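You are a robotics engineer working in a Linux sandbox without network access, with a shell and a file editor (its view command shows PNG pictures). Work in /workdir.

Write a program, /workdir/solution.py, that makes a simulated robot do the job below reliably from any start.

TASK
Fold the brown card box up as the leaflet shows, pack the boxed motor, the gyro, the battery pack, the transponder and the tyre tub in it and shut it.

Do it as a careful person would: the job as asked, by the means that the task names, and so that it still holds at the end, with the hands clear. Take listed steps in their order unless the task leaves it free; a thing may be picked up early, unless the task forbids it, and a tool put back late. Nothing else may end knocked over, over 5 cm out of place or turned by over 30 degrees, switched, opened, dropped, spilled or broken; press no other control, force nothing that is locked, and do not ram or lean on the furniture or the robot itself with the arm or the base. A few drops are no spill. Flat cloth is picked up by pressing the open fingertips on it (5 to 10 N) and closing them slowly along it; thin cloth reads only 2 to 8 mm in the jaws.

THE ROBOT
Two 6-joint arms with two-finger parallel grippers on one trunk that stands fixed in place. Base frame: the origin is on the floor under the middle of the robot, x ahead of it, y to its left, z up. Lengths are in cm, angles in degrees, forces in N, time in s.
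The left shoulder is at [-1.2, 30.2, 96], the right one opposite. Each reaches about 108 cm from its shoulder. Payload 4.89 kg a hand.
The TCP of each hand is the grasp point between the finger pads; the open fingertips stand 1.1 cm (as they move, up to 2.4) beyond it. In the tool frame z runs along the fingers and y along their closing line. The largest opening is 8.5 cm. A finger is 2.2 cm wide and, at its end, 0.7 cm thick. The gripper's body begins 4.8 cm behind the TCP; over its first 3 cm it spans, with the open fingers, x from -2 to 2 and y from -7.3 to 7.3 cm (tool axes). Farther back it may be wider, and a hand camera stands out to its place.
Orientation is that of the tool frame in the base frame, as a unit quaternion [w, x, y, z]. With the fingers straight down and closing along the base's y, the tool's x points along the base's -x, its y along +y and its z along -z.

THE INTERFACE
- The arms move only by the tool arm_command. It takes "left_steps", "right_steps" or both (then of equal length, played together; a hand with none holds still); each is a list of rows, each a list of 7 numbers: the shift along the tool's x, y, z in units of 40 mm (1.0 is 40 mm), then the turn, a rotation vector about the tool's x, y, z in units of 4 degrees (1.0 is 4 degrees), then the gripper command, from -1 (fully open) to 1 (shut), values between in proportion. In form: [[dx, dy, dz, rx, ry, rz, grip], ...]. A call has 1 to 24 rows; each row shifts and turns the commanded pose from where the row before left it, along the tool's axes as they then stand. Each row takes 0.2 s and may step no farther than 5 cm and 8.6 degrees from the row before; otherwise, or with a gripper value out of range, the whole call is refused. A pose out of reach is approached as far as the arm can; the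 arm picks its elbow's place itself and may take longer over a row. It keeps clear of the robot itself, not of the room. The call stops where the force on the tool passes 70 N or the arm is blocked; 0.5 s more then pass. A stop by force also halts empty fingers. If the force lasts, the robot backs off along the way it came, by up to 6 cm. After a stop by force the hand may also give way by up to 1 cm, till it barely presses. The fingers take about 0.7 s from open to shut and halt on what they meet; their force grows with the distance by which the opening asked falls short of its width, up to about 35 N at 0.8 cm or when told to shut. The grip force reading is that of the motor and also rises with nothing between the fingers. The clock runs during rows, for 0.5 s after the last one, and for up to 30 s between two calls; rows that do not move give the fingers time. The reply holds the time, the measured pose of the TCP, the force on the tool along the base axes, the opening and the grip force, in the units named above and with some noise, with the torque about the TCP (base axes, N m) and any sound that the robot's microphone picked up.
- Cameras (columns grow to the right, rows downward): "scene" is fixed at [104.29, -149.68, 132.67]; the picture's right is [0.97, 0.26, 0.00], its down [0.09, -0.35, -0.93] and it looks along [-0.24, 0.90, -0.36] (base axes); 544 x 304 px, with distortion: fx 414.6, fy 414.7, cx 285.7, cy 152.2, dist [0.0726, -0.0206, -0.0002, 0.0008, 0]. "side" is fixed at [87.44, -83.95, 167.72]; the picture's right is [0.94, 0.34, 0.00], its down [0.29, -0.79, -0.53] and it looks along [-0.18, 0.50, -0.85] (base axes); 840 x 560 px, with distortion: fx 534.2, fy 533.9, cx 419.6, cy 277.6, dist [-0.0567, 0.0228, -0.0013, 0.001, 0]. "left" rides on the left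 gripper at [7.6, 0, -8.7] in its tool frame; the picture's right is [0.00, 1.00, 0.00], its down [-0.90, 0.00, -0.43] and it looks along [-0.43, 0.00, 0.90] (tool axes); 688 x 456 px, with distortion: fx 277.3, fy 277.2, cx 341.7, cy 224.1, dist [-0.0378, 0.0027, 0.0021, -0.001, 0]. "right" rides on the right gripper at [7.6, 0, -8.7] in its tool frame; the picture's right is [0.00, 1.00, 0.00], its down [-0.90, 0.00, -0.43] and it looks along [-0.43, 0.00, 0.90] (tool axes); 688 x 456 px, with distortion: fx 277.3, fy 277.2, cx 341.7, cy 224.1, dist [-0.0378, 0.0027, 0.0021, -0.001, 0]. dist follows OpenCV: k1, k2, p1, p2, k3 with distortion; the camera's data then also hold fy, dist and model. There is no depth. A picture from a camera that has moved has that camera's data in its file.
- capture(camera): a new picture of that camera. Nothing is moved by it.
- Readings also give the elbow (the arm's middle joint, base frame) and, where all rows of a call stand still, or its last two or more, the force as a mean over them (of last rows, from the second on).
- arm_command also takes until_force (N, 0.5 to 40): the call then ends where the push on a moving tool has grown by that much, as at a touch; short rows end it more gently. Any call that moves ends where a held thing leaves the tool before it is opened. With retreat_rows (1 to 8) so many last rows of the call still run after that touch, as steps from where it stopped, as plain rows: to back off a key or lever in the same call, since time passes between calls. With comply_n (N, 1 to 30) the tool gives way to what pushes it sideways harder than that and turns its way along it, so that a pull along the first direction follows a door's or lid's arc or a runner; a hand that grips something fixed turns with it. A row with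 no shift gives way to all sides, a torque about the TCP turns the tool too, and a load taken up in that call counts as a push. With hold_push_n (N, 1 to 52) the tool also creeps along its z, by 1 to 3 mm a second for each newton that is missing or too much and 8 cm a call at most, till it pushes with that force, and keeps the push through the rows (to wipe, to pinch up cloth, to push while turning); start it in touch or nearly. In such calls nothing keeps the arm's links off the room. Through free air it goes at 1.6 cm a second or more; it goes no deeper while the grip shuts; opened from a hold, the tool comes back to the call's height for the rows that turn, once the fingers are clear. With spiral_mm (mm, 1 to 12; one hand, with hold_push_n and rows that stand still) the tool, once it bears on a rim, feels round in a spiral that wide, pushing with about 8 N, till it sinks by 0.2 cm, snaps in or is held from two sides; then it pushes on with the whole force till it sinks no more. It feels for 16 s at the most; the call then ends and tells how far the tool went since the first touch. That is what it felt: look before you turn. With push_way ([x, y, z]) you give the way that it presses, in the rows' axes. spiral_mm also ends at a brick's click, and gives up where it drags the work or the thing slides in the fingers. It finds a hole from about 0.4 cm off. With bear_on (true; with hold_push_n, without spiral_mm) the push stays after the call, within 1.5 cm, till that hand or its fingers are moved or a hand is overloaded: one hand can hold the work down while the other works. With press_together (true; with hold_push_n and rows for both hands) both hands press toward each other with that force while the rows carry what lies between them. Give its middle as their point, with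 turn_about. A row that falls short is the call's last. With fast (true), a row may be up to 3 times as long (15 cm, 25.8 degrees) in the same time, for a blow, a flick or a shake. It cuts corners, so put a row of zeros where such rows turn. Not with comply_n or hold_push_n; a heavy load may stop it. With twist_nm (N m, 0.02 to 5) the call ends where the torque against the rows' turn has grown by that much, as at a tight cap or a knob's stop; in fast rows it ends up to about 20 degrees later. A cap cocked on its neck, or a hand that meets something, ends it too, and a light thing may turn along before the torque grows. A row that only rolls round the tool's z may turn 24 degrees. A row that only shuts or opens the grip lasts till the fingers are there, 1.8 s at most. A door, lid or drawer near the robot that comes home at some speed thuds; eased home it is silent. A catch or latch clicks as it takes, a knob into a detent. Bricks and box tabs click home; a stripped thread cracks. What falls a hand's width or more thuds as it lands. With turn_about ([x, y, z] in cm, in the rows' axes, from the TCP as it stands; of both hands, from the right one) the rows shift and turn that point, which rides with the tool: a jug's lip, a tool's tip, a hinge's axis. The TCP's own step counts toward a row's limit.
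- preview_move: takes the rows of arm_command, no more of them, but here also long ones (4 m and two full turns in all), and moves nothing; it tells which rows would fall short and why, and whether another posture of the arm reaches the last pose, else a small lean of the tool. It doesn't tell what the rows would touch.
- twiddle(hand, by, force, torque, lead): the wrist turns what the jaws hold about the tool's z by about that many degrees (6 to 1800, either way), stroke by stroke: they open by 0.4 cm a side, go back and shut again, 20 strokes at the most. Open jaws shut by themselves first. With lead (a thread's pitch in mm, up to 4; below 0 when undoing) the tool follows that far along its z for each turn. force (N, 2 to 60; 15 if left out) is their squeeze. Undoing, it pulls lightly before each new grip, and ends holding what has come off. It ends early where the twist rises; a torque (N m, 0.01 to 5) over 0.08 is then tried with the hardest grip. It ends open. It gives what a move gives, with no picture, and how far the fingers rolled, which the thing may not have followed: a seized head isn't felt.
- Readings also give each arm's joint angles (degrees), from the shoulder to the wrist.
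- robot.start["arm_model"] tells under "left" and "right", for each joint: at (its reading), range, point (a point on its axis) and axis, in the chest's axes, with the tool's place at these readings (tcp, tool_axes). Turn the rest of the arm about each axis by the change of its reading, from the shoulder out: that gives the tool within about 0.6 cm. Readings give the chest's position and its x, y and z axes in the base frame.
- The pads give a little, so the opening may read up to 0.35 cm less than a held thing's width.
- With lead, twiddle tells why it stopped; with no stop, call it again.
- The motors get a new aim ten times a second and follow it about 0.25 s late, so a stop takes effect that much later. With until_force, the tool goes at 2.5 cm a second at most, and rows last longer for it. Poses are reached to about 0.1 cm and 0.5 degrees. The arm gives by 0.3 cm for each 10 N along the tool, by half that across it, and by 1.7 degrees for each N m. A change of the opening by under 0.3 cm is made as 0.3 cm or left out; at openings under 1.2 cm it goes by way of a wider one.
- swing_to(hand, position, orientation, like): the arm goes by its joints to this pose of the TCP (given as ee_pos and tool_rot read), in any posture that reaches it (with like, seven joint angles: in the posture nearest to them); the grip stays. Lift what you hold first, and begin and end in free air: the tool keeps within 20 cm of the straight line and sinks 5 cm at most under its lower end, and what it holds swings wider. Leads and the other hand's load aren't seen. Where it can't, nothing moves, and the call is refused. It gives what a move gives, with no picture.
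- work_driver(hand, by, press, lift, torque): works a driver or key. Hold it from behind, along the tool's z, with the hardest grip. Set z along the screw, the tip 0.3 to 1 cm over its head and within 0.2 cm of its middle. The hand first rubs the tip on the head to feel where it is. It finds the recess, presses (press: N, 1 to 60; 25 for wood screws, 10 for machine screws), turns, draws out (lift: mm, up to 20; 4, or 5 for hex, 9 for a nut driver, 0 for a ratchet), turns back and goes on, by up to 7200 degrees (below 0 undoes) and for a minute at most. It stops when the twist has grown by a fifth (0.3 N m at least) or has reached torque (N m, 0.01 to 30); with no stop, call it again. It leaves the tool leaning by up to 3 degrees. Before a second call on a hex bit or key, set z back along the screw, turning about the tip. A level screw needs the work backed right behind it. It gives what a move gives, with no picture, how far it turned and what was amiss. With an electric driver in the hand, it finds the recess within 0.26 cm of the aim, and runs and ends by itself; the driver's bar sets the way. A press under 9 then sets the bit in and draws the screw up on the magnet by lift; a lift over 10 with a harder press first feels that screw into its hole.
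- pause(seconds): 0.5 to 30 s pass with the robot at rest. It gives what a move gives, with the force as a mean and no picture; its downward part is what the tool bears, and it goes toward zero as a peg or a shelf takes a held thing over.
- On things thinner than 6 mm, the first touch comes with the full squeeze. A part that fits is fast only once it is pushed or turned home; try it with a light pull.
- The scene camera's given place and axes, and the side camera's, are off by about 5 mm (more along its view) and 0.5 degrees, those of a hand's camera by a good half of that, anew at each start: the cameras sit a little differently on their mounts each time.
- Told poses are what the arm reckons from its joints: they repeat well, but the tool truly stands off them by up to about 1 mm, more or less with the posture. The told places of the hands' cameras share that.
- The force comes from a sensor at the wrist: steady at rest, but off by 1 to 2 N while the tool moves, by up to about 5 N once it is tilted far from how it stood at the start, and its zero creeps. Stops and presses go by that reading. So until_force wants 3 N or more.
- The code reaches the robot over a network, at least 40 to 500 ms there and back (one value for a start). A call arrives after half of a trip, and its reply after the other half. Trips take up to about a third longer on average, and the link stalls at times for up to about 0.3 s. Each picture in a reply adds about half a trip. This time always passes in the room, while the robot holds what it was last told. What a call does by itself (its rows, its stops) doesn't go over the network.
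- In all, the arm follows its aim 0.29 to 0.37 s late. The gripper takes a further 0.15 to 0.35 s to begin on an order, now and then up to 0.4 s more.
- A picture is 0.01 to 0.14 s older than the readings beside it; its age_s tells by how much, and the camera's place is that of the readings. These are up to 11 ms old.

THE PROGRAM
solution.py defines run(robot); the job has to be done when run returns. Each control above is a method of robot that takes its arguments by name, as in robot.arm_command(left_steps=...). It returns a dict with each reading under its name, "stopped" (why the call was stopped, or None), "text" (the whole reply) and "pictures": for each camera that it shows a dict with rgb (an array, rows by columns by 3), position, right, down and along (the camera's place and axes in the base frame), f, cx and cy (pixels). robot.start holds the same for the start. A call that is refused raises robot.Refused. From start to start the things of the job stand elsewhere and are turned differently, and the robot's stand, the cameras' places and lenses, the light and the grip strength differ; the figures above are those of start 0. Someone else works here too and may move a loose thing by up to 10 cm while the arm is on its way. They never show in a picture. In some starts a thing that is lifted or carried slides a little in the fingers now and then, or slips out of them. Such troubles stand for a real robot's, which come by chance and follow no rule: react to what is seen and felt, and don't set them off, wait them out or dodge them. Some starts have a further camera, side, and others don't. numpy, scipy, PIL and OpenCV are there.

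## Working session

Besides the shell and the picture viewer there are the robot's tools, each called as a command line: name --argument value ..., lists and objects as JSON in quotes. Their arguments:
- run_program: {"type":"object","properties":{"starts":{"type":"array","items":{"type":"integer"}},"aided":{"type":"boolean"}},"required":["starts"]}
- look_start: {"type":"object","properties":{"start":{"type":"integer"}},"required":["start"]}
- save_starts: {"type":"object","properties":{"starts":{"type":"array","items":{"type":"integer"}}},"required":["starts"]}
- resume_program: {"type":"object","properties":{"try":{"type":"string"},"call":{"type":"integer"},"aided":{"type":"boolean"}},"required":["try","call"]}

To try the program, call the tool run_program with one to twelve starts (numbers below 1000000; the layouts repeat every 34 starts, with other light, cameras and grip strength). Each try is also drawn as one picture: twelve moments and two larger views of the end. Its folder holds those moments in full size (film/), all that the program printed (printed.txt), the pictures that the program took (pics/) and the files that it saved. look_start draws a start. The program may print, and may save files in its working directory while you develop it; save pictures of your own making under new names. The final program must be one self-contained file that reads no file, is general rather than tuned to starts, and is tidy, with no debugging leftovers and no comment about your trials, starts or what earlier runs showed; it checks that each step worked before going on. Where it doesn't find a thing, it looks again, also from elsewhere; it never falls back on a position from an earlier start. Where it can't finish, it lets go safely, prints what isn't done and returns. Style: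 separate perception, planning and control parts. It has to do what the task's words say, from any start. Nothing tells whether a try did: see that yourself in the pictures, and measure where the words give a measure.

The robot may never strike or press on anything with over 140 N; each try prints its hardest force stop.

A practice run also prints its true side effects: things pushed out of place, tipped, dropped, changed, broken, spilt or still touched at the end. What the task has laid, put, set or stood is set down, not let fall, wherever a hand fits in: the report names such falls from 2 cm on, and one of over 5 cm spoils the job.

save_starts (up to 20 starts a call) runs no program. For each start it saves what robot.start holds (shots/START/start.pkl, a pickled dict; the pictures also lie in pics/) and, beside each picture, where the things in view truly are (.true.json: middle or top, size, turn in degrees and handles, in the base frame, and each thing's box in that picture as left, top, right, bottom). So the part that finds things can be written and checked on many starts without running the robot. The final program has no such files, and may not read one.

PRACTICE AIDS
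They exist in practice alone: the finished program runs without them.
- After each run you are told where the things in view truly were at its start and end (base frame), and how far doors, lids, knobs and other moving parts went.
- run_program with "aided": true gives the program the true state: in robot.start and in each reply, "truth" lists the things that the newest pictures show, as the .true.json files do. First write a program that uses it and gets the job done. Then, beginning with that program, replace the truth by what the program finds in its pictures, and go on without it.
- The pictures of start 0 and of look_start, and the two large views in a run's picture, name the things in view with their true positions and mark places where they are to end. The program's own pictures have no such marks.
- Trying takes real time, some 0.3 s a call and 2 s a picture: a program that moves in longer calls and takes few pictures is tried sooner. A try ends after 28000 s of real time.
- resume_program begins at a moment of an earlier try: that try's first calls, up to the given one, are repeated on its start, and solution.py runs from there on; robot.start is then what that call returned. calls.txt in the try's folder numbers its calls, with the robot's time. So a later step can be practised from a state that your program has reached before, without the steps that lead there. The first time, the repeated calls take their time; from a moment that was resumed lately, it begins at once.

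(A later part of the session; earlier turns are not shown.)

```bash
cd /workdir; wc -l src/*; ls dev
```

```text
   114 src/a_geometry.py
   156 src/b_box.py
   217 src/c_arm.py
   398 src/d_perception.py
   265 src/e_strokes.py
   232 src/f_planning.py
   215 src/f_planning_places.py
   255 src/g_control.py
   288 src/h_job.py
  2140 total
_res.py
dbg.py
e1.py
e2.py
e3.py
e4.py
e5.py
e6.py
e7.py
e8.py
e9.py
fake.py
feas.py
layouts.py
ld.py
lg.sh
mk.sh
res.py
rs.sh
scan.py
sh.py
sub.py
tl.py
vis.py
w.py
xlib.py
```

```bash
cd /workdir; cat src/a_geometry.py src/b_box.py
```

```text
"""Folds the card box as its leaflet shows, packs the five parts in it and shuts it.

Lengths are in cm, angles in degrees and forces in N; poses are 4 x 4 matrices.
"""
import itertools
import re
from collections import Counter
from contextlib import suppress
from dataclasses import dataclass, replace
from functools import cache, cached_property

import cv2
import numpy as np
from scipy.optimize import least_squares
from scipy.spatial.transform import Rotation

X, Y, Z = np.eye(3)
HANDS = ("left", "right")


class Trouble(Exception):
    """A step that cannot be done or did not work."""


# ======================================================================================
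# Geometry
# ======================================================================================

def sin(degrees):
    return np.sin(np.radians(degrees))


def cos(degrees):
    return np.cos(np.radians(degrees))


def bearing(vector):
    return float(np.degrees(np.arctan2(vector[1], vector[0])))


def heading(degrees):
    return np.array([cos(degrees), sin(degrees), 0.0])


def wrapped(degrees, period=360.0):
    return (degrees + period / 2) % period - period / 2


def unit(vector):
    vector = np.asarray(vector, float)
    return vector / np.linalg.norm(vector)


def turn(axis, degrees):
    return cv2.Rodrigues(unit(axis) * np.radians(degrees))[0]


def pose(position, rotation=np.eye(3)):
    result = np.eye(4)
    result[:3, :3], result[:3, 3] = rotation, position
    return result


def swing(point, axis, degrees):
    """The motion that turns space about the line through point."""
    rotation = turn(axis, degrees)
    return pose(point - rotation @ point, rotation)


def frame(z, y):
    """The rotation with this z axis whose y axis lies nearest to y."""
    z = unit(z)
    y = unit(y - z * np.dot(y, z))
    return np.column_stack([np.cross(y, z), y, z])


def carry(motion, points):
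    return np.asarray(points, float) @ motion[:3, :3].T + motion[:3, 3]


def shifted(place, by):
    return pose(place[:3, 3] + by, place[:3, :3])


def moved_on_table(place, change):
    """The place shifted along its own x and y, and turned about the upright."""
    return place @ pose((change[0], change[1], 0), turn(Z, change[2]))


def border(corners, spacing):
    """Points along a polygon's sides, with the direction of the side at each."""
    corners = np.asarray(corners, float)
    points, directions = [], []
    for start, end in zip(corners, np.roll(corners, -1, 0)):
        count = max(1, round(np.linalg.norm(end - start) / spacing))
        points.append(start + np.outer((np.arange(count) + 0.5) / count, end - start))
        directions.append(np.tile(unit(end - start), (count, 1)))
    return np.concatenate(points), np.concatenate(directions)


def turn_between(start, end):
    """The rotation vector, in degrees and in the axes of start, that leads to end."""
    return np.degrees(Rotation.from_matrix(start[:3, :3].T @ end[:3, :3]).as_rotvec())


def gap(start, end):
    return np.linalg.norm(end[:3, 3] - start[:3, 3]), np.linalg.norm(turn_between(start, end))


def blend(start, end, share):
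    rotation = Rotation.from_rotvec(np.radians(turn_between(start, end)) * share).as_matrix()
    return pose(start[:3, 3] + share * (end[:3, 3] - start[:3, 3]), start[:3, :3] @ rotation)


# ======================================================================================
# Model of the box and of the parts
# ======================================================================================
# The box's frame lies on the table under the middle of its floor: y points to the lid and
# x to the right side. Panels are given as they lie in the flat blank.

CARD = 0.3
CREASE_HEIGHT = CARD / 2
SIDE_X, SIDE_EDGE = 9.65, 14.8
EAR_Y, EAR_END = 7.07, 13.05
WALL_Y, WALL_HEIGHT = 7.4, 5.12
TOP_Y, INNER_Y, INNER_END = 12.5, 13.2, 18.2
LID_Y, FLAP_Y, FLAP_END = 12.52, 26.3, 30.6
WING_X, WING_EDGE = 9.2, 13.6


@dataclass
class Panel:
    """The panel hangs on its parent by a crease through hinge and lies beyond it toward outward."""
    parent: str
    hinge: np.ndarray
    outward: np.ndarray
    outline: list

    @cached_property
    def axis(self):
        return np.cross(self.outward, Z)

    @cached_property
    def rim(self):
        """Points along the outline, halfway through the card, with the outline's direction at each."""
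        return border([(x, y, CREASE_HEIGHT) for x, y in self.outline], 0.6)

    @cached_property
    def free_rim(self):
        points, directions = self.rim
        free = (points - self.hinge) @ self.outward > 0.6
        return points[free], directions[free]

    @cached_property
    def dots(self):
        """Points spread over the panel."""
        corners = np.float32(self.outline)
        spans = [np.linspace(low + 0.3, high - 0.3, 2 + int((high - low) / 3.5))
                 for low, high in zip(corners.min(0), corners.max(0))]
        return np.array([(x, y, CREASE_HEIGHT) for x, y in itertools.product(*spans)
                         if cv2.pointPolygonTest(corners, (float(x), float(y)), True) > 0.2])


def box_panels():
    def panel(parent, x, y, outward, outline):
        return Panel(parent, np.array([x, y, CREASE_HEIGHT]), outward, outline)

    def strip(half_width, start, end, end_half_width=None):
        last = end_half_width or half_width
        return [(-half_width, start), (half_width, start), (last, end), (-last, end)]

    panels = {
        "floor": panel(None, 0, 0, X, strip(SIDE_X, -WALL_Y, WALL_Y)),
        "front": panel("floor", 0, -WALL_Y, -Y, strip(SIDE_X, -WALL_Y, -TOP_Y)),
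        "top": panel("front", 0, -TOP_Y, -Y, strip(9.35, -TOP_Y, -INNER_Y)),
        "inner": panel("top", 0, -INNER_Y, -Y, strip(9.35, -INNER_Y, -INNER_END, 9.1)),
        "back": panel("floor", 0, WALL_Y, Y, strip(SIDE_X, WALL_Y, LID_Y)),
        "lid": panel("back", 0, LID_Y, Y, strip(WING_X, LID_Y, FLAP_Y)),
        "flap": panel("lid", 0, FLAP_Y, Y, strip(8.8, FLAP_Y, FLAP_END, 7.6)),
    }
    for side, sign in SIDES.items():
        panels[side] = panel("floor", sign * SIDE_X, 0, sign * X, [
            (sign * x, y) for x, y in ((SIDE_X, -EAR_Y), (SIDE_EDGE, -EAR_Y), (SIDE_EDGE, EAR_Y), (SIDE_X, EAR_Y))])
        for end, way in ENDS.items():
            panels[f"{side} {end} ear"] = panel(side, sign * SIDE_X, way * EAR_Y, way * Y, [
                (sign * x, way * y) for x, y in ((10.1, EAR_Y), (14.7, EAR_Y), (14.55, 11.1), (13.4, EAR_END),
                                                 (10.1, EAR_END))])
        panels[f"{side} wing"] = panel("lid", sign * WING_X, 21, sign * X, [
            (sign * x, y) for x, y in ((WING_X, 12.9), (11.7, 14.5), (WING_EDGE, 17.8), (WING_EDGE, 24.05),
                                       (WING_X, 25.75))])
    return panels


SIDES = {"left": -1, "right": 1}
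ENDS = {"front": -1, "back": 1}
PANELS = box_panels()


def hanging_on(name):
    """The panel and all that turn with it."""
    return [name] + [below for child, panel in PANELS.items() if panel.parent == name for below in hanging_on(child)]


def sprung_back(folded):
    """The angle at which a crease rests after it was folded so far."""
    return max(0.0, 0.58 * (folded - 8))


@dataclass
class Box:
    """Where the box stands and how far each crease is folded."""
    place: np.ndarray
    folds: dict

    def folded(self, folds):
        return Box(self.place, {**self.folds, **folds})

    def at(self, place):
        return Box(place, self.folds)

    def dots(self):
        motions = self.motions()
        return np.concatenate([carry(motions[name], panel.dots) for name, panel in PANELS.items()])

    def rim(self):
        motions = self.motions()
        return np.concatenate([carry(motions[name], panel.rim[0][::2]) for name, panel in PANELS.items()])

    def motions(self):
        """For each panel, what takes it from the flat blank's axes to the base frame."""
        motions = {None: self.place}
        for name, panel in PANELS.items():
            motions[name] = motions[panel.parent] @ swing(panel.hinge, panel.axis, self.folds.get(name, 0.0))
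        return motions

    def blocks(self, without=()):
        motions = self.motions()
        return [block(motions[name], (*np.min(panel.outline, 0), 0), (*np.max(panel.outline, 0), CARD))
                for name, panel in PANELS.items() if name not in without]


@dataclass(frozen=True)
class Part:
    """A thing to pack: its length, width and height, the range of its hue and how vivid it is at least."""
    name: str
    size: tuple
    hues: tuple
    vividness: float
    is_round: bool = False

    @cached_property
    def corners(self):
        if self.is_round:
            foot = [self.size[0] / 2 * heading(angle) for angle in range(0, 360, 20)]
        else:
            foot = [np.multiply(self.size, (x, y, 0)) / 2 for x in (-1, 1) for y in (-1, 1)]
        return np.concatenate([foot, foot + self.size[2] * Z])

    def matched(self, place, like):
        """The same place, turned as near to like as the part's symmetry allows."""
        angle = 0.0 if self.is_round else wrapped(bearing(place[:3, 0]) - bearing(like[:3, 0]), 180)
        return pose(place[:3, 3], turn(Z, angle) @ like[:3, :3])

    def block(self, place):
        return block(place, self.corners.min(0), self.corners.max(0))


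PARTS = (Part("boxed motor", (4.8, 3.0, 2.4), (182, 215), 0.65), Part("gyro", (4.2, 3.2, 2.0), (12, 37), 0.8),
         Part("battery pack", (5.0, 2.6, 2.5), (130, 181), 0.33), Part("transponder", (4.6, 2.8, 2.0), (230, 285), 0.45),
         Part("tyre tub", (4.4, 4.4, 2.3), (41, 66), 0.55, is_round=True))
```

```bash
cd /workdir; cat src/e_strokes.py
```

```text
# ======================================================================================
# Planning: the strokes that fold the card, in the box's frame
# ======================================================================================

RAMP = 6.0
ROW_TIME, SETTING_TIME = 0.2, 2.6
FREE_HEIGHT = 10.0


def dwell(point, seconds=0.8):
    """The hand stays at the point till the fingers have followed, or a crease has taken its set."""
    return [point] * round(seconds / ROW_TIME)


class Crease:
    """The upright plane across a crease, with coordinates (out from the crease, up from the table)."""

    def __init__(self, name, length):
        self.origin, self.outward, self.length = PANELS[name].hinge * (1, 1, 0), PANELS[name].outward, length

    def face(self, angle, radius):
        """The point of the panel's outer face at this radius."""
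        return np.array([radius * cos(angle) + CREASE_HEIGHT * sin(angle),
                         CREASE_HEIGHT * (1 - cos(angle)) + radius * sin(angle)])

    def pad(self, point, lean=RAMP, width=OPEN, finger=1):
        """The end of the outer (1) or inner (-1) finger's pad at a point, with the hand leaning outward."""
        return fingertip_at(self.origin + point[0] * self.outward + point[1] * Z,
                            -Z * cos(lean) - self.outward * sin(lean), self.outward, width, finger)

    def shut_fingers(self, point, lean):
        """The middle of the shut fingers' end at a point, with their flat side toward the crease."""
        return fingertip_at(self.origin + point[0] * self.outward + point[1] * Z,
                            -Z * cos(lean) - self.outward * sin(lean), np.cross(self.outward, Z), 0.0)

    def lift(self, bite=0.4, to=52.0):
        """The pad, pressed on the edge that lies on the table, takes it up by friction; then it leaves the edge."""
        angles = np.linspace(0, to, 9)[1:]
        return ([self.pad(self.face(angle, self.length - depth)) for angle, depth in zip(angles, [bite] + [0.5] * 7)],
                [self.pad(self.face(angle, self.length + 0.9)) for angle in (to - 10, to / 2)])

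    def behind(self, angle, lean=RAMP, width=OPEN, ahead=0.2, overlap=1.4):
        """The pad lies behind the raised panel: at first on its edge, then with its end on the face."""
        if angle >= 90 - lean:
            return self.pad(self.face(angle, self.length - overlap), lean, width)
        point = self.face(angle, self.length) - overlap * np.array([sin(lean), cos(lean)]) - (ahead, 0)
        return self.pad((point[0], max(point[1], 0.25 + 0.8 * sin(lean))), lean, width)

    def push_over(self, to):
        """The pad pushes the raised panel over and lets it spring back."""
        def behind(angle):
            return self.behind(angle, width=np.interp(angle, (90, 120), (OPEN, 4.0)))

        over = [behind(angle) for angle in np.linspace(10, to, int(to / 8))]
        back = [behind(angle) for angle in np.linspace(to, 60, 6)[1:]]
        clear = self.pad(self.face(55, self.length + 1.0))
        return [self.behind(10, ahead=-0.8), *over, *dwell(over[-1], SETTING_TIME), *back, clear, clear.shifted(6 * Z)]


def ear_stroke(side, end, to=163.0):
    """One finger backs the side while the other sweeps the ear round and pinches it to the side."""
    sign, way = SIDES[side], ENDS[end]
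    reach, height = 3.8, 3.2
    apex = np.array([sign * (SIDE_X + 0.25), way * EAR_Y, height])

    def jaws(angle, off=0.0, wider=0.0):
        half = (180 - angle) / 2
        inside = -sign * X * sin(half) - way * Y * cos(half)
        depth = reach * cos(half) - PAD_HALF_WIDTH - CREASE_HEIGHT * sin(half) - off
        return fingertip_at(apex + depth * inside, -Z, np.cross(Z, inside),
                            min(OPEN, 2 * reach * sin(half) + CARD * cos(half) + wider))

    start = jaws(0, off=3.4)
    sweep = [jaws(angle) for angle in np.linspace(0, to, 17)]
    back = [jaws(angle) for angle in (135, 110)] + [jaws(90, off=0.6, wider=2.5)]
    rise = (FREE_HEIGHT - height) * Z
    return [start.shifted(rise), start, *sweep, *dwell(sweep[-1], SETTING_TIME), *back, back[-1].shifted(rise)]


FRONT_CREASE = Crease("front", TOP_Y - WALL_Y + CREASE_HEIGHT)


def roll_over_stroke(start=10.0):
    """One finger stands the front wall up, and the other turns the inner wall down over the ears."""
    wall = TOP_Y - WALL_Y

    def jaws(roll):
        outer = FRONT_CREASE.face(90, wall - np.interp(roll, (90, 160), (1.2, 4.1)))
        crease = (CREASE_HEIGHT + wall) * Y[:2] + (INNER_Y - TOP_Y) * heading(90 + min(roll, 90))[:2]
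        inner = crease + FRONT_CREASE.face(90 + roll, np.interp(roll, (110, 150), (3.7, 4.25))) - (0, CREASE_HEIGHT)
        span = inner - outer
        return FRONT_CREASE.pad(outer, bearing((-span[0], span[1])), np.linalg.norm(span))

    stand_up = [FRONT_CREASE.behind(angle, np.interp(angle, (40, 88), (30, 48)), overlap=1.2)
                for angle in np.linspace(start, 88, 10)]
    return [FRONT_CREASE.behind(start, 30, ahead=-2.0), *stand_up, *(jaws(roll) for roll in (55, *range(70, 151, 10)))]


def pinch_stroke():
    """The pads reach down to the floor and draw the inner wall's edge along it till its tabs stand over their slots."""
    return [point for out, height, lean, width in (
        (0.25, 1.5, 0, 3.5), (0.25, 0.4, 0, 3.5), (0.15, 0.4, 0, 2.6), (0.2, 0.5, 3, 2.0),
        (0.3, 0.7, 4, 1.3), (0.3, 0.8, 3, 0.0), (0.2, 0.8, 0, 0.0))
        for point in dwell(FRONT_CREASE.pad((out, height), lean, width))]


BACK_CREASE = Crease("back", FLAP_Y - WALL_Y + CREASE_HEIGHT)


def lid_point(back, lid, radius):
    """The point of the lid's outer face at this radius from its crease, in the plane of the back crease."""
    return (LID_Y - WALL_Y) * heading(back)[:2] + BACK_CREASE.face(back + lid, radius)


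def on_lid(back, lid, radius, off=0.0, lean=50.0):
    """The open hand leans back, with the end of its upper finger on the lid."""
    angle = back + lid
    off += FINGER_THICKNESS * max(0.0, sin(angle + lean))
    return BACK_CREASE.pad(lid_point(back, lid, radius) + off * heading(angle - 90)[:2], lean,
                           np.interp(angle, (16, 70), (0.0, OPEN)), finger=-1)


def astride_lid(lid):
    """One finger backs the upright back wall while the other bears on the lid."""
    behind = BACK_CREASE.face(90, WALL_HEIGHT - 1.1)
    radii = np.linspace(6, 9, 31)
    spans = np.array([lid_point(90, lid, radius) - behind for radius in radii])
    span = [np.interp(OPEN, np.linalg.norm(spans, axis=1), part) for part in spans.T]
    return BACK_CREASE.pad(behind, bearing((-span[0], span[1])))


def lower_lid_stroke(to=55.0):
    start = on_lid(12, 2, 12.8, off=1.0)
    rise = [on_lid(back, 4, 12.6) for back in np.linspace(16, 86, 8)]
    over = [on_lid(90, lid, radius) for lid, radius in ((10, 11.0), (20, 9.2), (30, 7.7), (38, 7.6))]
    return [start.shifted(5 * Y + 9 * Z), start.shifted(3 * Y + Z), start, *rise, *over, astride_lid(46), astride_lid(to)]


def flap_point(back, lid, flap, radius):
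    """The point of the flap's outer face at this radius from its crease, in the plane of the back crease."""
    return ((LID_Y - WALL_Y) * heading(back) + (FLAP_Y - LID_Y) * heading(back + lid))[:2] + BACK_CREASE.face(
        back + lid + flap, radius)


def lid_lift_stroke(flap, to=55.0):
    """The fingers take the lid by its flap and lift it, a little taut, so that the back crease gives."""
    def holding(angle, width=0.0):
        slope = angle + flap - 0.2 * angle
        tip = (FLAP_Y - WALL_Y + min(0.12, angle / 30)) * heading(angle) + 1.8 * heading(slope)
        return fingertip_at(BACK_CREASE.origin + tip[0] * Y + (tip[1] + CREASE_HEIGHT) * Z,
                            -Y * cos(slope) - Z * sin(slope), Y, width)

    rest = sprung_back(to)
    return [holding(0, 4.0).drawn_back(5.0).shifted(4 * Z), holding(0, 4.0).drawn_back(4.0), holding(0, 4.0),
            *dwell(holding(0)), *(holding(angle) for angle in np.linspace(0, to, 8)), holding((to + rest) / 2),
            holding(rest), *dwell(holding(rest, 4.0)), holding(rest, 4.0).drawn_back(6.0)]


def on_flap(lid, flap, radius, lean=15.0, off=0.0):
    """The shut fingers, leaning forward, with their inner edge on the flap's outer face."""
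    edge = flap_point(90, lid, flap, radius) + off * heading(lid + flap)[:2]
    return FRONT_CREASE.shut_fingers(np.array([-2 * WALL_Y - edge[0], edge[1]]) + PAD_HALF_WIDTH * heading(-lean)[:2], lean)


def tuck_strokes(lean):
    """The paths of the hand that lowers the lid and, in step, of that which leaves the front wall to tuck the flap in."""
    hold = FRONT_CREASE.shut_fingers((0.1, 5.5), lean)
    ready, tucked = on_flap(66, 42, 3.3, lean, off=0.7), on_flap(77, 100, 2.1, lean)
    waiting, away = ready.shifted(-3 * Y), tucked.shifted(3 * Z - 5 * Y)
    shares = np.linspace(0.25, 1, 4)
    pairs = [(55, hold), (55, hold.shifted(0.6 * Z)), (55, hold.shifted(Z - 5 * Y)), (55, waiting), (60, waiting),
             (67, waiting), (67, ready)]
    pairs += [(67, on_flap(66, flap, radius, lean)) for flap, radius in zip(np.linspace(53, 103, 6), np.linspace(3.3, 2.8, 6))]
    pairs += [(67 + 12 * share, on_flap(66 + 11 * share, 103 - 3 * share, 2.8 - 0.7 * share, lean)) for share in shares]
    pairs += [(79 + 6 * share, tucked.shifted(-2 * share ** 2 * Y)) for share in shares]
    pairs += [(lid, away) for lid in (85, 88, 94, 94)]
    lid_path = [astride_lid(lid) for lid, _ in pairs] + [astride_lid(92).shifted(0.6 * Y + up * Z) for up in (0.6, 6)]
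    return lid_path, [point for _, point in pairs] + [away] * 2


@dataclass(eq=False)
class Step:
    """A step of the leaflet: one hand holds a panel down while the other folds another with the stroke.

    passes are folds that the card goes through on the way, result those at which it should come to rest, and
    outcomes all at which it may. With a crease, the panel is first lifted off the table by its edge, under a
    push of press. pinch is a stroke that follows till the tabs lock, and again the step to take after a half success.
    """
    title: str
    panel: str
    stroke: list
    passes: list
    result: dict
    outcomes: list = None
    tolerance: float = 13.0
    held: str = "floor"
    crease: Crease = None
    press: float = 9.0
    wide: float = 0.8
    pace: float = 0.6
    pinch: list = ()
    again: "Step" = None

    def __post_init__(self):
        self.outcomes = self.outcomes or [{self.panel: angle} for angle in range(-34 if "ear" in self.panel else 0, 114, 2)]

    @cached_property
    def path(self):
        if not self.crease:
            return [*self.stroke, *self.pinch]
        return [*(self.crease.pad((self.crease.length + self.wide, height)) for height in (FREE_HEIGHT, 0.7)),
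                *itertools.chain(*self.crease.lift()), *self.stroke, *self.pinch]

    def is_done(self, folds):
        return all(abs(folds[name] - angle) < self.tolerance for name, angle in self.result.items() if name in folds)


def edge_fold(title, name, length, to, result, **options):
    crease = Crease(name, length)
    passes = [{name: angle} for angle in (0, 90, min(to, 155))]
    return Step(title, name, crease.push_over(to), passes, result, crease=crease, **options)


def side_step(side):
    def folds(angle):
        return {side: angle, **{f"{side} {end} ear": np.interp(angle, (66, 80), (0, -29)) for end in ENDS}}

    return edge_fold(f"fold the {side} side up", side, SIDE_EDGE - SIDE_X, 166, folds(84),
                     outcomes=[folds(angle) for angle in range(0, 100, 2)])


def ear_step(side, end):
    ear = f"{side} {end} ear"
    passes = [{side: 88, ear: angle} for angle in (0, 90, 130, 163)]
    return Step(f"turn the {ear} in", ear, ear_stroke(side, end), passes, {ear: 93}, pace=0.5)


def locking_step():
    def folds(*rows):
        return [dict(zip(("front", "top", "inner"), row)) for row in rows]

    locked, = folds((90, 83, 96))
    outcomes = folds(*((front, top, 0) for front in range(0, 90, 11) for top in (15, 48, 81)),
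                     *((87, 97, inner) for inner in (10, 25, 40, 55)), (25, 40, 70), (50, 70, 55))
    again = roll_over_stroke(35)
    step = Step("roll the front wall over the ears", "front", [again[0].shifted(FREE_HEIGHT * Z), *again],
                folds((50, 81, 0), (90, 80, 4), (90, 90, 50)), {**locked, **dict.fromkeys(SIDES, 90)},
                [locked, *outcomes], pace=0.5, pinch=pinch_stroke())
    return replace(step, stroke=roll_over_stroke(), crease=FRONT_CREASE, press=10.0, wide=3.0, again=step)


FOLDING = [
    *(side_step(side) for side in SIDES),
    *(ear_step(side, end) for end in ENDS for side in SIDES),
    edge_fold("crease the top of the front wall", "top", INNER_END - TOP_Y, 156, {"top": 81}, press=6.0),
    locking_step(),
    *(edge_fold(f"fold the {side} wing up", f"{side} wing", WING_EDGE - WING_X, 178, {f"{side} wing": 95}, held="lid")
      for side in SIDES),
    edge_fold("fold the flap up", "flap", FLAP_END - FLAP_Y, 106, {"flap": 56}, held="lid"),
    Step("raise the lid", "back", lid_lift_stroke(56), [{"back": angle} for angle in (0, 30, 55)], {"back": 18},
         tolerance=9.0, pace=1.2),
]
SHUTTING = Step("shut the box", "lid", lower_lid_stroke(), [], {"back": 90, "lid": 92, "flap": 88}, pace=0.8)
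HOLD_SPOTS = {"floor": list(itertools.product((-5, 0, 5), (-3.5, 0, 3.5))),
              "lid": list(itertools.product((-4, 0, 4), (16, 19, 22)))}
```

```bash
cd /workdir; cat src/g_control.py
```

```text
# ======================================================================================
# Control
# ======================================================================================

MOST_ROWS = 24
HOLD_FORCE, SLIDE_FORCE = 30.0, 15.0
STIFFNESS = 23.0
NARROWEST_PART, LOCKED_WALL = 1.4, 1.15


class Arms:
    """Moves the arms along waypoints and keeps track of what they were told."""

    def __init__(self, robot):
        self.robot = robot
        self.readings, self.sounds = dict(robot.start), ""
        self.aim = {hand: Waypoint(self.place(hand), min(OPEN, self.width(hand))) for hand in HANDS}

    def place(self, hand):
        w, x, y, z = self.readings[f"{hand}_tool_rot"]
        return pose(self.readings[f"{hand}_ee_pos"], Rotation.from_quat([x, y, z, w]).as_matrix())

    def width(self, hand):
        return self.readings[f"{hand}_width"]

    def force(self, hand):
        return np.array(self.readings[f"{hand}_force"], float)

    def balls(self, hand):
        angles = self.readings[f"{hand}_joint angles"]
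        return arm_balls(hand, np.array([[*angles[:2], *angles[3:]]], float), self.aim[hand].width)

    def look(self, camera):
        reply = self.robot.capture(camera=camera)
        self.readings.update(reply)
        return reply["pictures"][camera]

    @staticmethod
    def row(start, end):
        shift = start.place[:3, :3].T @ (end.place[:3, 3] - start.place[:3, 3]) / 4
        return [*map(float, shift), *map(float, turn_between(start.place, end.place) / 4),
                float(np.clip(1 - 2 * end.width / OPEN, -1, 1))]

    def move(self, paths, step=4.5, angle=8.0, wait=0, until=None):
        """The hands follow their paths in step, then wait so many rows; with until, returns whether they met something."""
        options = {"until_force": until} if until else {}
        paths = {hand: [*path, *path[-1:] * wait] for hand, path in paths.items()}
        while all(paths.values()):
            paths = dict(zip(paths, refined_together([[self.aim[hand], *path] for hand, path in paths.items()], step, angle)))
            rows = {f"{hand}_steps": [self.row(*leg) for leg in zip(path, path[1:MOST_ROWS + 1])] for hand, path in paths.items()}
            reply = self.robot.arm_command(**rows, **options)
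            self.readings.update(reply)
            self.sounds += " ".join(re.findall(r"heard: (.*)", reply["text"]))
            stopped, short = reply["stopped"] or "", "out of reach" in reply["text"]
            last = min([len(*list(rows.values())[:1]), *map(int, re.findall(r"row (\d+)", stopped)[:1])])
            for hand, path in paths.items():
                self.aim[hand] = Waypoint(self.place(hand), path[last].width) if stopped or short else path[last]
            if stopped and len(paths) == 1:
                self.take_up_aim(other(*paths))
            if until and stopped and "left the tool" not in stopped:
                return True
            if short or (stopped and "left the tool" not in stopped):
                raise Trouble(stopped or "a pose was out of reach")
            paths = {hand: path[last + (not stopped):] for hand, path in paths.items()}
        return False

    def follow(self, hand, path, **options):
        return self.move({hand: path}, **options)

    def take_up_aim(self, hand):
        """A stop makes both hands forget their aims; this gives the bystander its aim and its push back."""
        aim, self.aim[hand] = self.aim[hand], Waypoint(self.place(hand), self.aim[hand].width)
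        if gap(aim.place, self.place(hand))[0] > 0.25:
            self.follow(hand, [aim], step=0.6, wait=1)

    def settle(self, hand):
        """In free air: takes out what the hand stands off its aim, and returns the force that it reads."""
        aim = self.aim[hand]
        self.aim[hand] = Waypoint(self.place(hand), aim.width)
        self.follow(hand, [aim], wait=2)
        return self.force(hand)

    def grip(self, hand, width, wait=3):
        self.follow(hand, [self.aim[hand].opened(width)], wait=wait)

    def press(self, hand, way, force, unloaded, most=1.8):
        """Moves the aim along way till the hand pushes with this force."""
        moved = 0.0
        for _ in range(5):
            missing = force + np.dot(self.force(hand) - unloaded, way)
            if abs(missing) < 0.08 * force + 1:
                return True
            further = min(missing / STIFFNESS, most - moved)
            moved += further
            self.follow(hand, [self.aim[hand].shifted(further * way)], step=0.3, wait=3)
        return False


class Hands:
    """Brings the hands to their work without touching anything on the way."""

    def __init__(self, arms, room):
        self.arms, self.room = arms, room
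        self.hold = None

    def try_travel(self, hand, goal, blocks):
        self.arms.aim[hand] = Waypoint(self.arms.place(hand), self.arms.aim[hand].width)
        path = plan_travel(self.room, hand, self.arms.aim[hand], goal, blocks, self.arms.balls(other(hand)))
        if path:
            self.arms.follow(hand, path, wait=2)
        return path is not None

    def make_way(self, hand, work, blocks):
        """Takes a hand that is not needed out of the space that the other will work in, if it can."""
        if self.hold and self.hold[0] == hand:
            self.let_go()
        return any(self.try_travel(hand, place, blocks) for place in rest_places(self.room, hand, self.arms.aim[hand], work))

    def reach(self, hand, path, blocks, keep_free=None):
        """Brings the hand to the start of a path, with the other arm out of the way; returns whether it could."""
        if self.hold and self.hold[0] == hand:
            self.let_go()
        work = balls_at(hand, refined(path, 2.5, 12))
        if keep_free:
            work = joined(work, keep_free)
        if ball_clearance(self.arms.balls(other(hand)), work).min() < ENOUGH_ROOM + ARM_GAP:
            if not self.make_way(other(hand), work, blocks):
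                return False
        if self.try_travel(hand, path[0], blocks):
            return True
        way = [self.arms.aim[hand], *(plan_travel(self.room, hand, self.arms.aim[hand], path[0], blocks) or [])]
        return (len(way) > 1 and self.make_way(other(hand), joined(work, balls_at(hand, way)), blocks)
                and self.try_travel(hand, path[0], blocks))

    def go_to_view(self, target, distance, blocks, hands=HANDS, wide=None, unlike=()):
        """Takes a camera to where it sees the target, from another side than the unlike views; returns its hand."""
        self.let_go()
        choices = []
        for hand in hands:
            bystander = self.arms.balls(other(hand))
            for cost, view in view_places(self.room, hand, self.arms.aim[hand], target, distance, blocks, wide, unlike)[:4]:
                choices.append((cost + (ball_clearance(bystander, sight_balls(view, target))[0] < ENOUGH_ROOM), hand, view))
        for _, hand, view in sorted(choices, key=lambda choice: choice[0]):
            if self.reach(hand, [view], blocks, sight_balls(view, target)):
                return hand
        return None

    def bring(self, hand, path, blocks):
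        if not self.reach(hand, path, blocks):
            raise Trouble(f"the {hand} arm has no free way")

    def bear_down(self, hand, point, force):
        """Comes down from above the point and presses on it."""
        self.arms.follow(hand, [point.shifted(0.8 * Z)], step=2.5, wait=2)
        unloaded = self.arms.settle(hand)
        self.arms.follow(hand, [point.shifted(-0.6 * force / STIFFNESS * Z)], step=0.4, wait=3)
        if not self.arms.press(hand, -Z, force, unloaded):
            raise Trouble(f"the {hand} hand does not bear on the card")

    def take_hold(self, hand, point):
        self.hold = (hand, point)
        self.bear_down(hand, point, HOLD_FORCE)

    def let_go(self):
        if self.hold:
            (hand, point), self.hold = self.hold, None
            self.arms.follow(hand, [point.shifted(0.5 * Z)], step=0.5)
            self.arms.follow(hand, [point.shifted(HOLD_APPROACH * Z)], step=2.5)

    def lift_edge(self, hand, crease, place, rolled, press):
        """Feels for the flat panel's edge and lifts it; returns the box's place as the edge was felt."""
        def go(points, **options):
            self.arms.follow(hand, placed(points, place, rolled), **options)

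        def pushed():
            return np.dot(self.arms.force(hand) - unloaded, outward)

        outward, edge = place[:3, :3] @ crease.outward, crease.pad((crease.length, 0))
        inside = self.room.inside(carry(place, crease.origin + crease.length * crease.outward))
        height = np.interp(inside, (-1.3, -0.9, 0.9, 1.3), (-0.2, 0.1, 0.1, -0.04))
        go([crease.pad((crease.length + 0.8, 0.7))], step=1.0, wait=2)
        unloaded = self.arms.settle(hand)
        go([crease.pad((crease.length + 0.5, height))], step=0.3, wait=3)
        height += max(0.0, (self.arms.force(hand) - unloaded)[2] - 2) / 30
        go([crease.pad((crease.length - 0.1, height))], step=0.15, wait=3)
        if not self.arms.press(hand, -outward, press, unloaded, most=1.0):
            raise Trouble("the finger does not meet the card's edge")
        felt = np.dot((self.arms.aim[hand].place - edge.moved(place).place)[:3, 3], outward) + pushed() / STIFFNESS
        place = shifted(place, felt * outward)
        rise, leave = crease.lift(press / STIFFNESS)
        go(rise, step=0.3, wait=2)
        lifted = pushed() > 0.35 * press
        go(leave, step=1.0)
        if not lifted:
            raise Trouble("the edge slipped off the finger")
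        return place

    def pinch_home(self, hand, path):
        """Pinches the rolled wall together, again if it sticks on the way; returns whether its tabs locked."""
        for _ in range(3):
            self.arms.sounds = ""
            self.arms.follow(hand, path, step=0.5, angle=3, wait=2)
            thickness = self.arms.width(hand)
            self.arms.grip(hand, path[0].width)
            locked = "click" in self.arms.sounds or 2 * CARD < thickness < LOCKED_WALL
            if locked or not LOCKED_WALL < thickness < path[0].width - 0.5:
                break
        if not locked:
            self.arms.grip(hand, OPEN)
        self.arms.follow(hand, [self.arms.aim[hand].shifted(FREE_HEIGHT * Z)], step=2.5, wait=2)
        return locked

    def take_part(self, transfer):
        hand, arms = transfer.hand, self.arms
        if arms.follow(hand, transfer.approach(), step=1.0, wait=1, until=7):
            raise Trouble(f"the fingers met something beside the {transfer.part.name}")
        arms.grip(hand, 0.0, wait=4)
        if not NARROWEST_PART < arms.width(hand) < transfer.grasp.width + 0.8:
            raise Trouble(f"the fingers did not close on the {transfer.part.name}")

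    def carry_part(self, hand, path):
        self.arms.follow(hand, [point.opened(0.0) for point in path], step=2.0, angle=6, wait=2)
        if self.arms.width(hand) < NARROWEST_PART:
            raise Trouble("the part slipped out of the fingers")

    def set_down(self, hand, point):
        """Lowers the part till it stands and lets go, unless it meets something well above the point."""
        arms, point = self.arms, point.opened(0.0)
        if not arms.follow(hand, [point.shifted(0.9 * Z)], step=1.0, wait=2, until=6):
            arms.follow(hand, [point.shifted(-0.7 * Z)], step=0.15, wait=1, until=4)
        if (arms.place(hand) - point.place)[2, 3] > 1.4:
            raise Trouble("the part's place is not free")
        arms.grip(hand, arms.width(hand) + 1.0)
        arms.follow(hand, [arms.aim[hand].shifted(HOLD_APPROACH * Z)], step=1.5, wait=2)

    def withdraw(self):
        """Lets go of the card, and lifts both hands clear of the table as far as they can."""
        for hand in sorted(HANDS, key=lambda hand: bool(self.hold) and hand == self.hold[0]):
            with suppress(Trouble):
                if self.hold and hand == self.hold[0]:
                    self.let_go()
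                else:
                    self.lift_clear(hand)

    def lift_clear(self, hand):
        width = self.arms.width(hand)
        if width > self.arms.aim[hand].width + 0.15:
            self.arms.grip(hand, min(OPEN, width + 1.5))
        start = self.arms.aim[hand]
        rise = self.room.top + 1.5 * FREE_HEIGHT - start.place[2, 3]
        for by in (rise, rise / 2) if rise > 0 else ():
            path = [start.drawn_back(min(by, 2.0)), start.drawn_back(min(by, 2.0)).shifted(by * Z)]
            sweep = sweep_of(self.room, hand, path)
            if sweep and sweep.room > 0:
                return self.arms.follow(hand, path, step=1.5)
```

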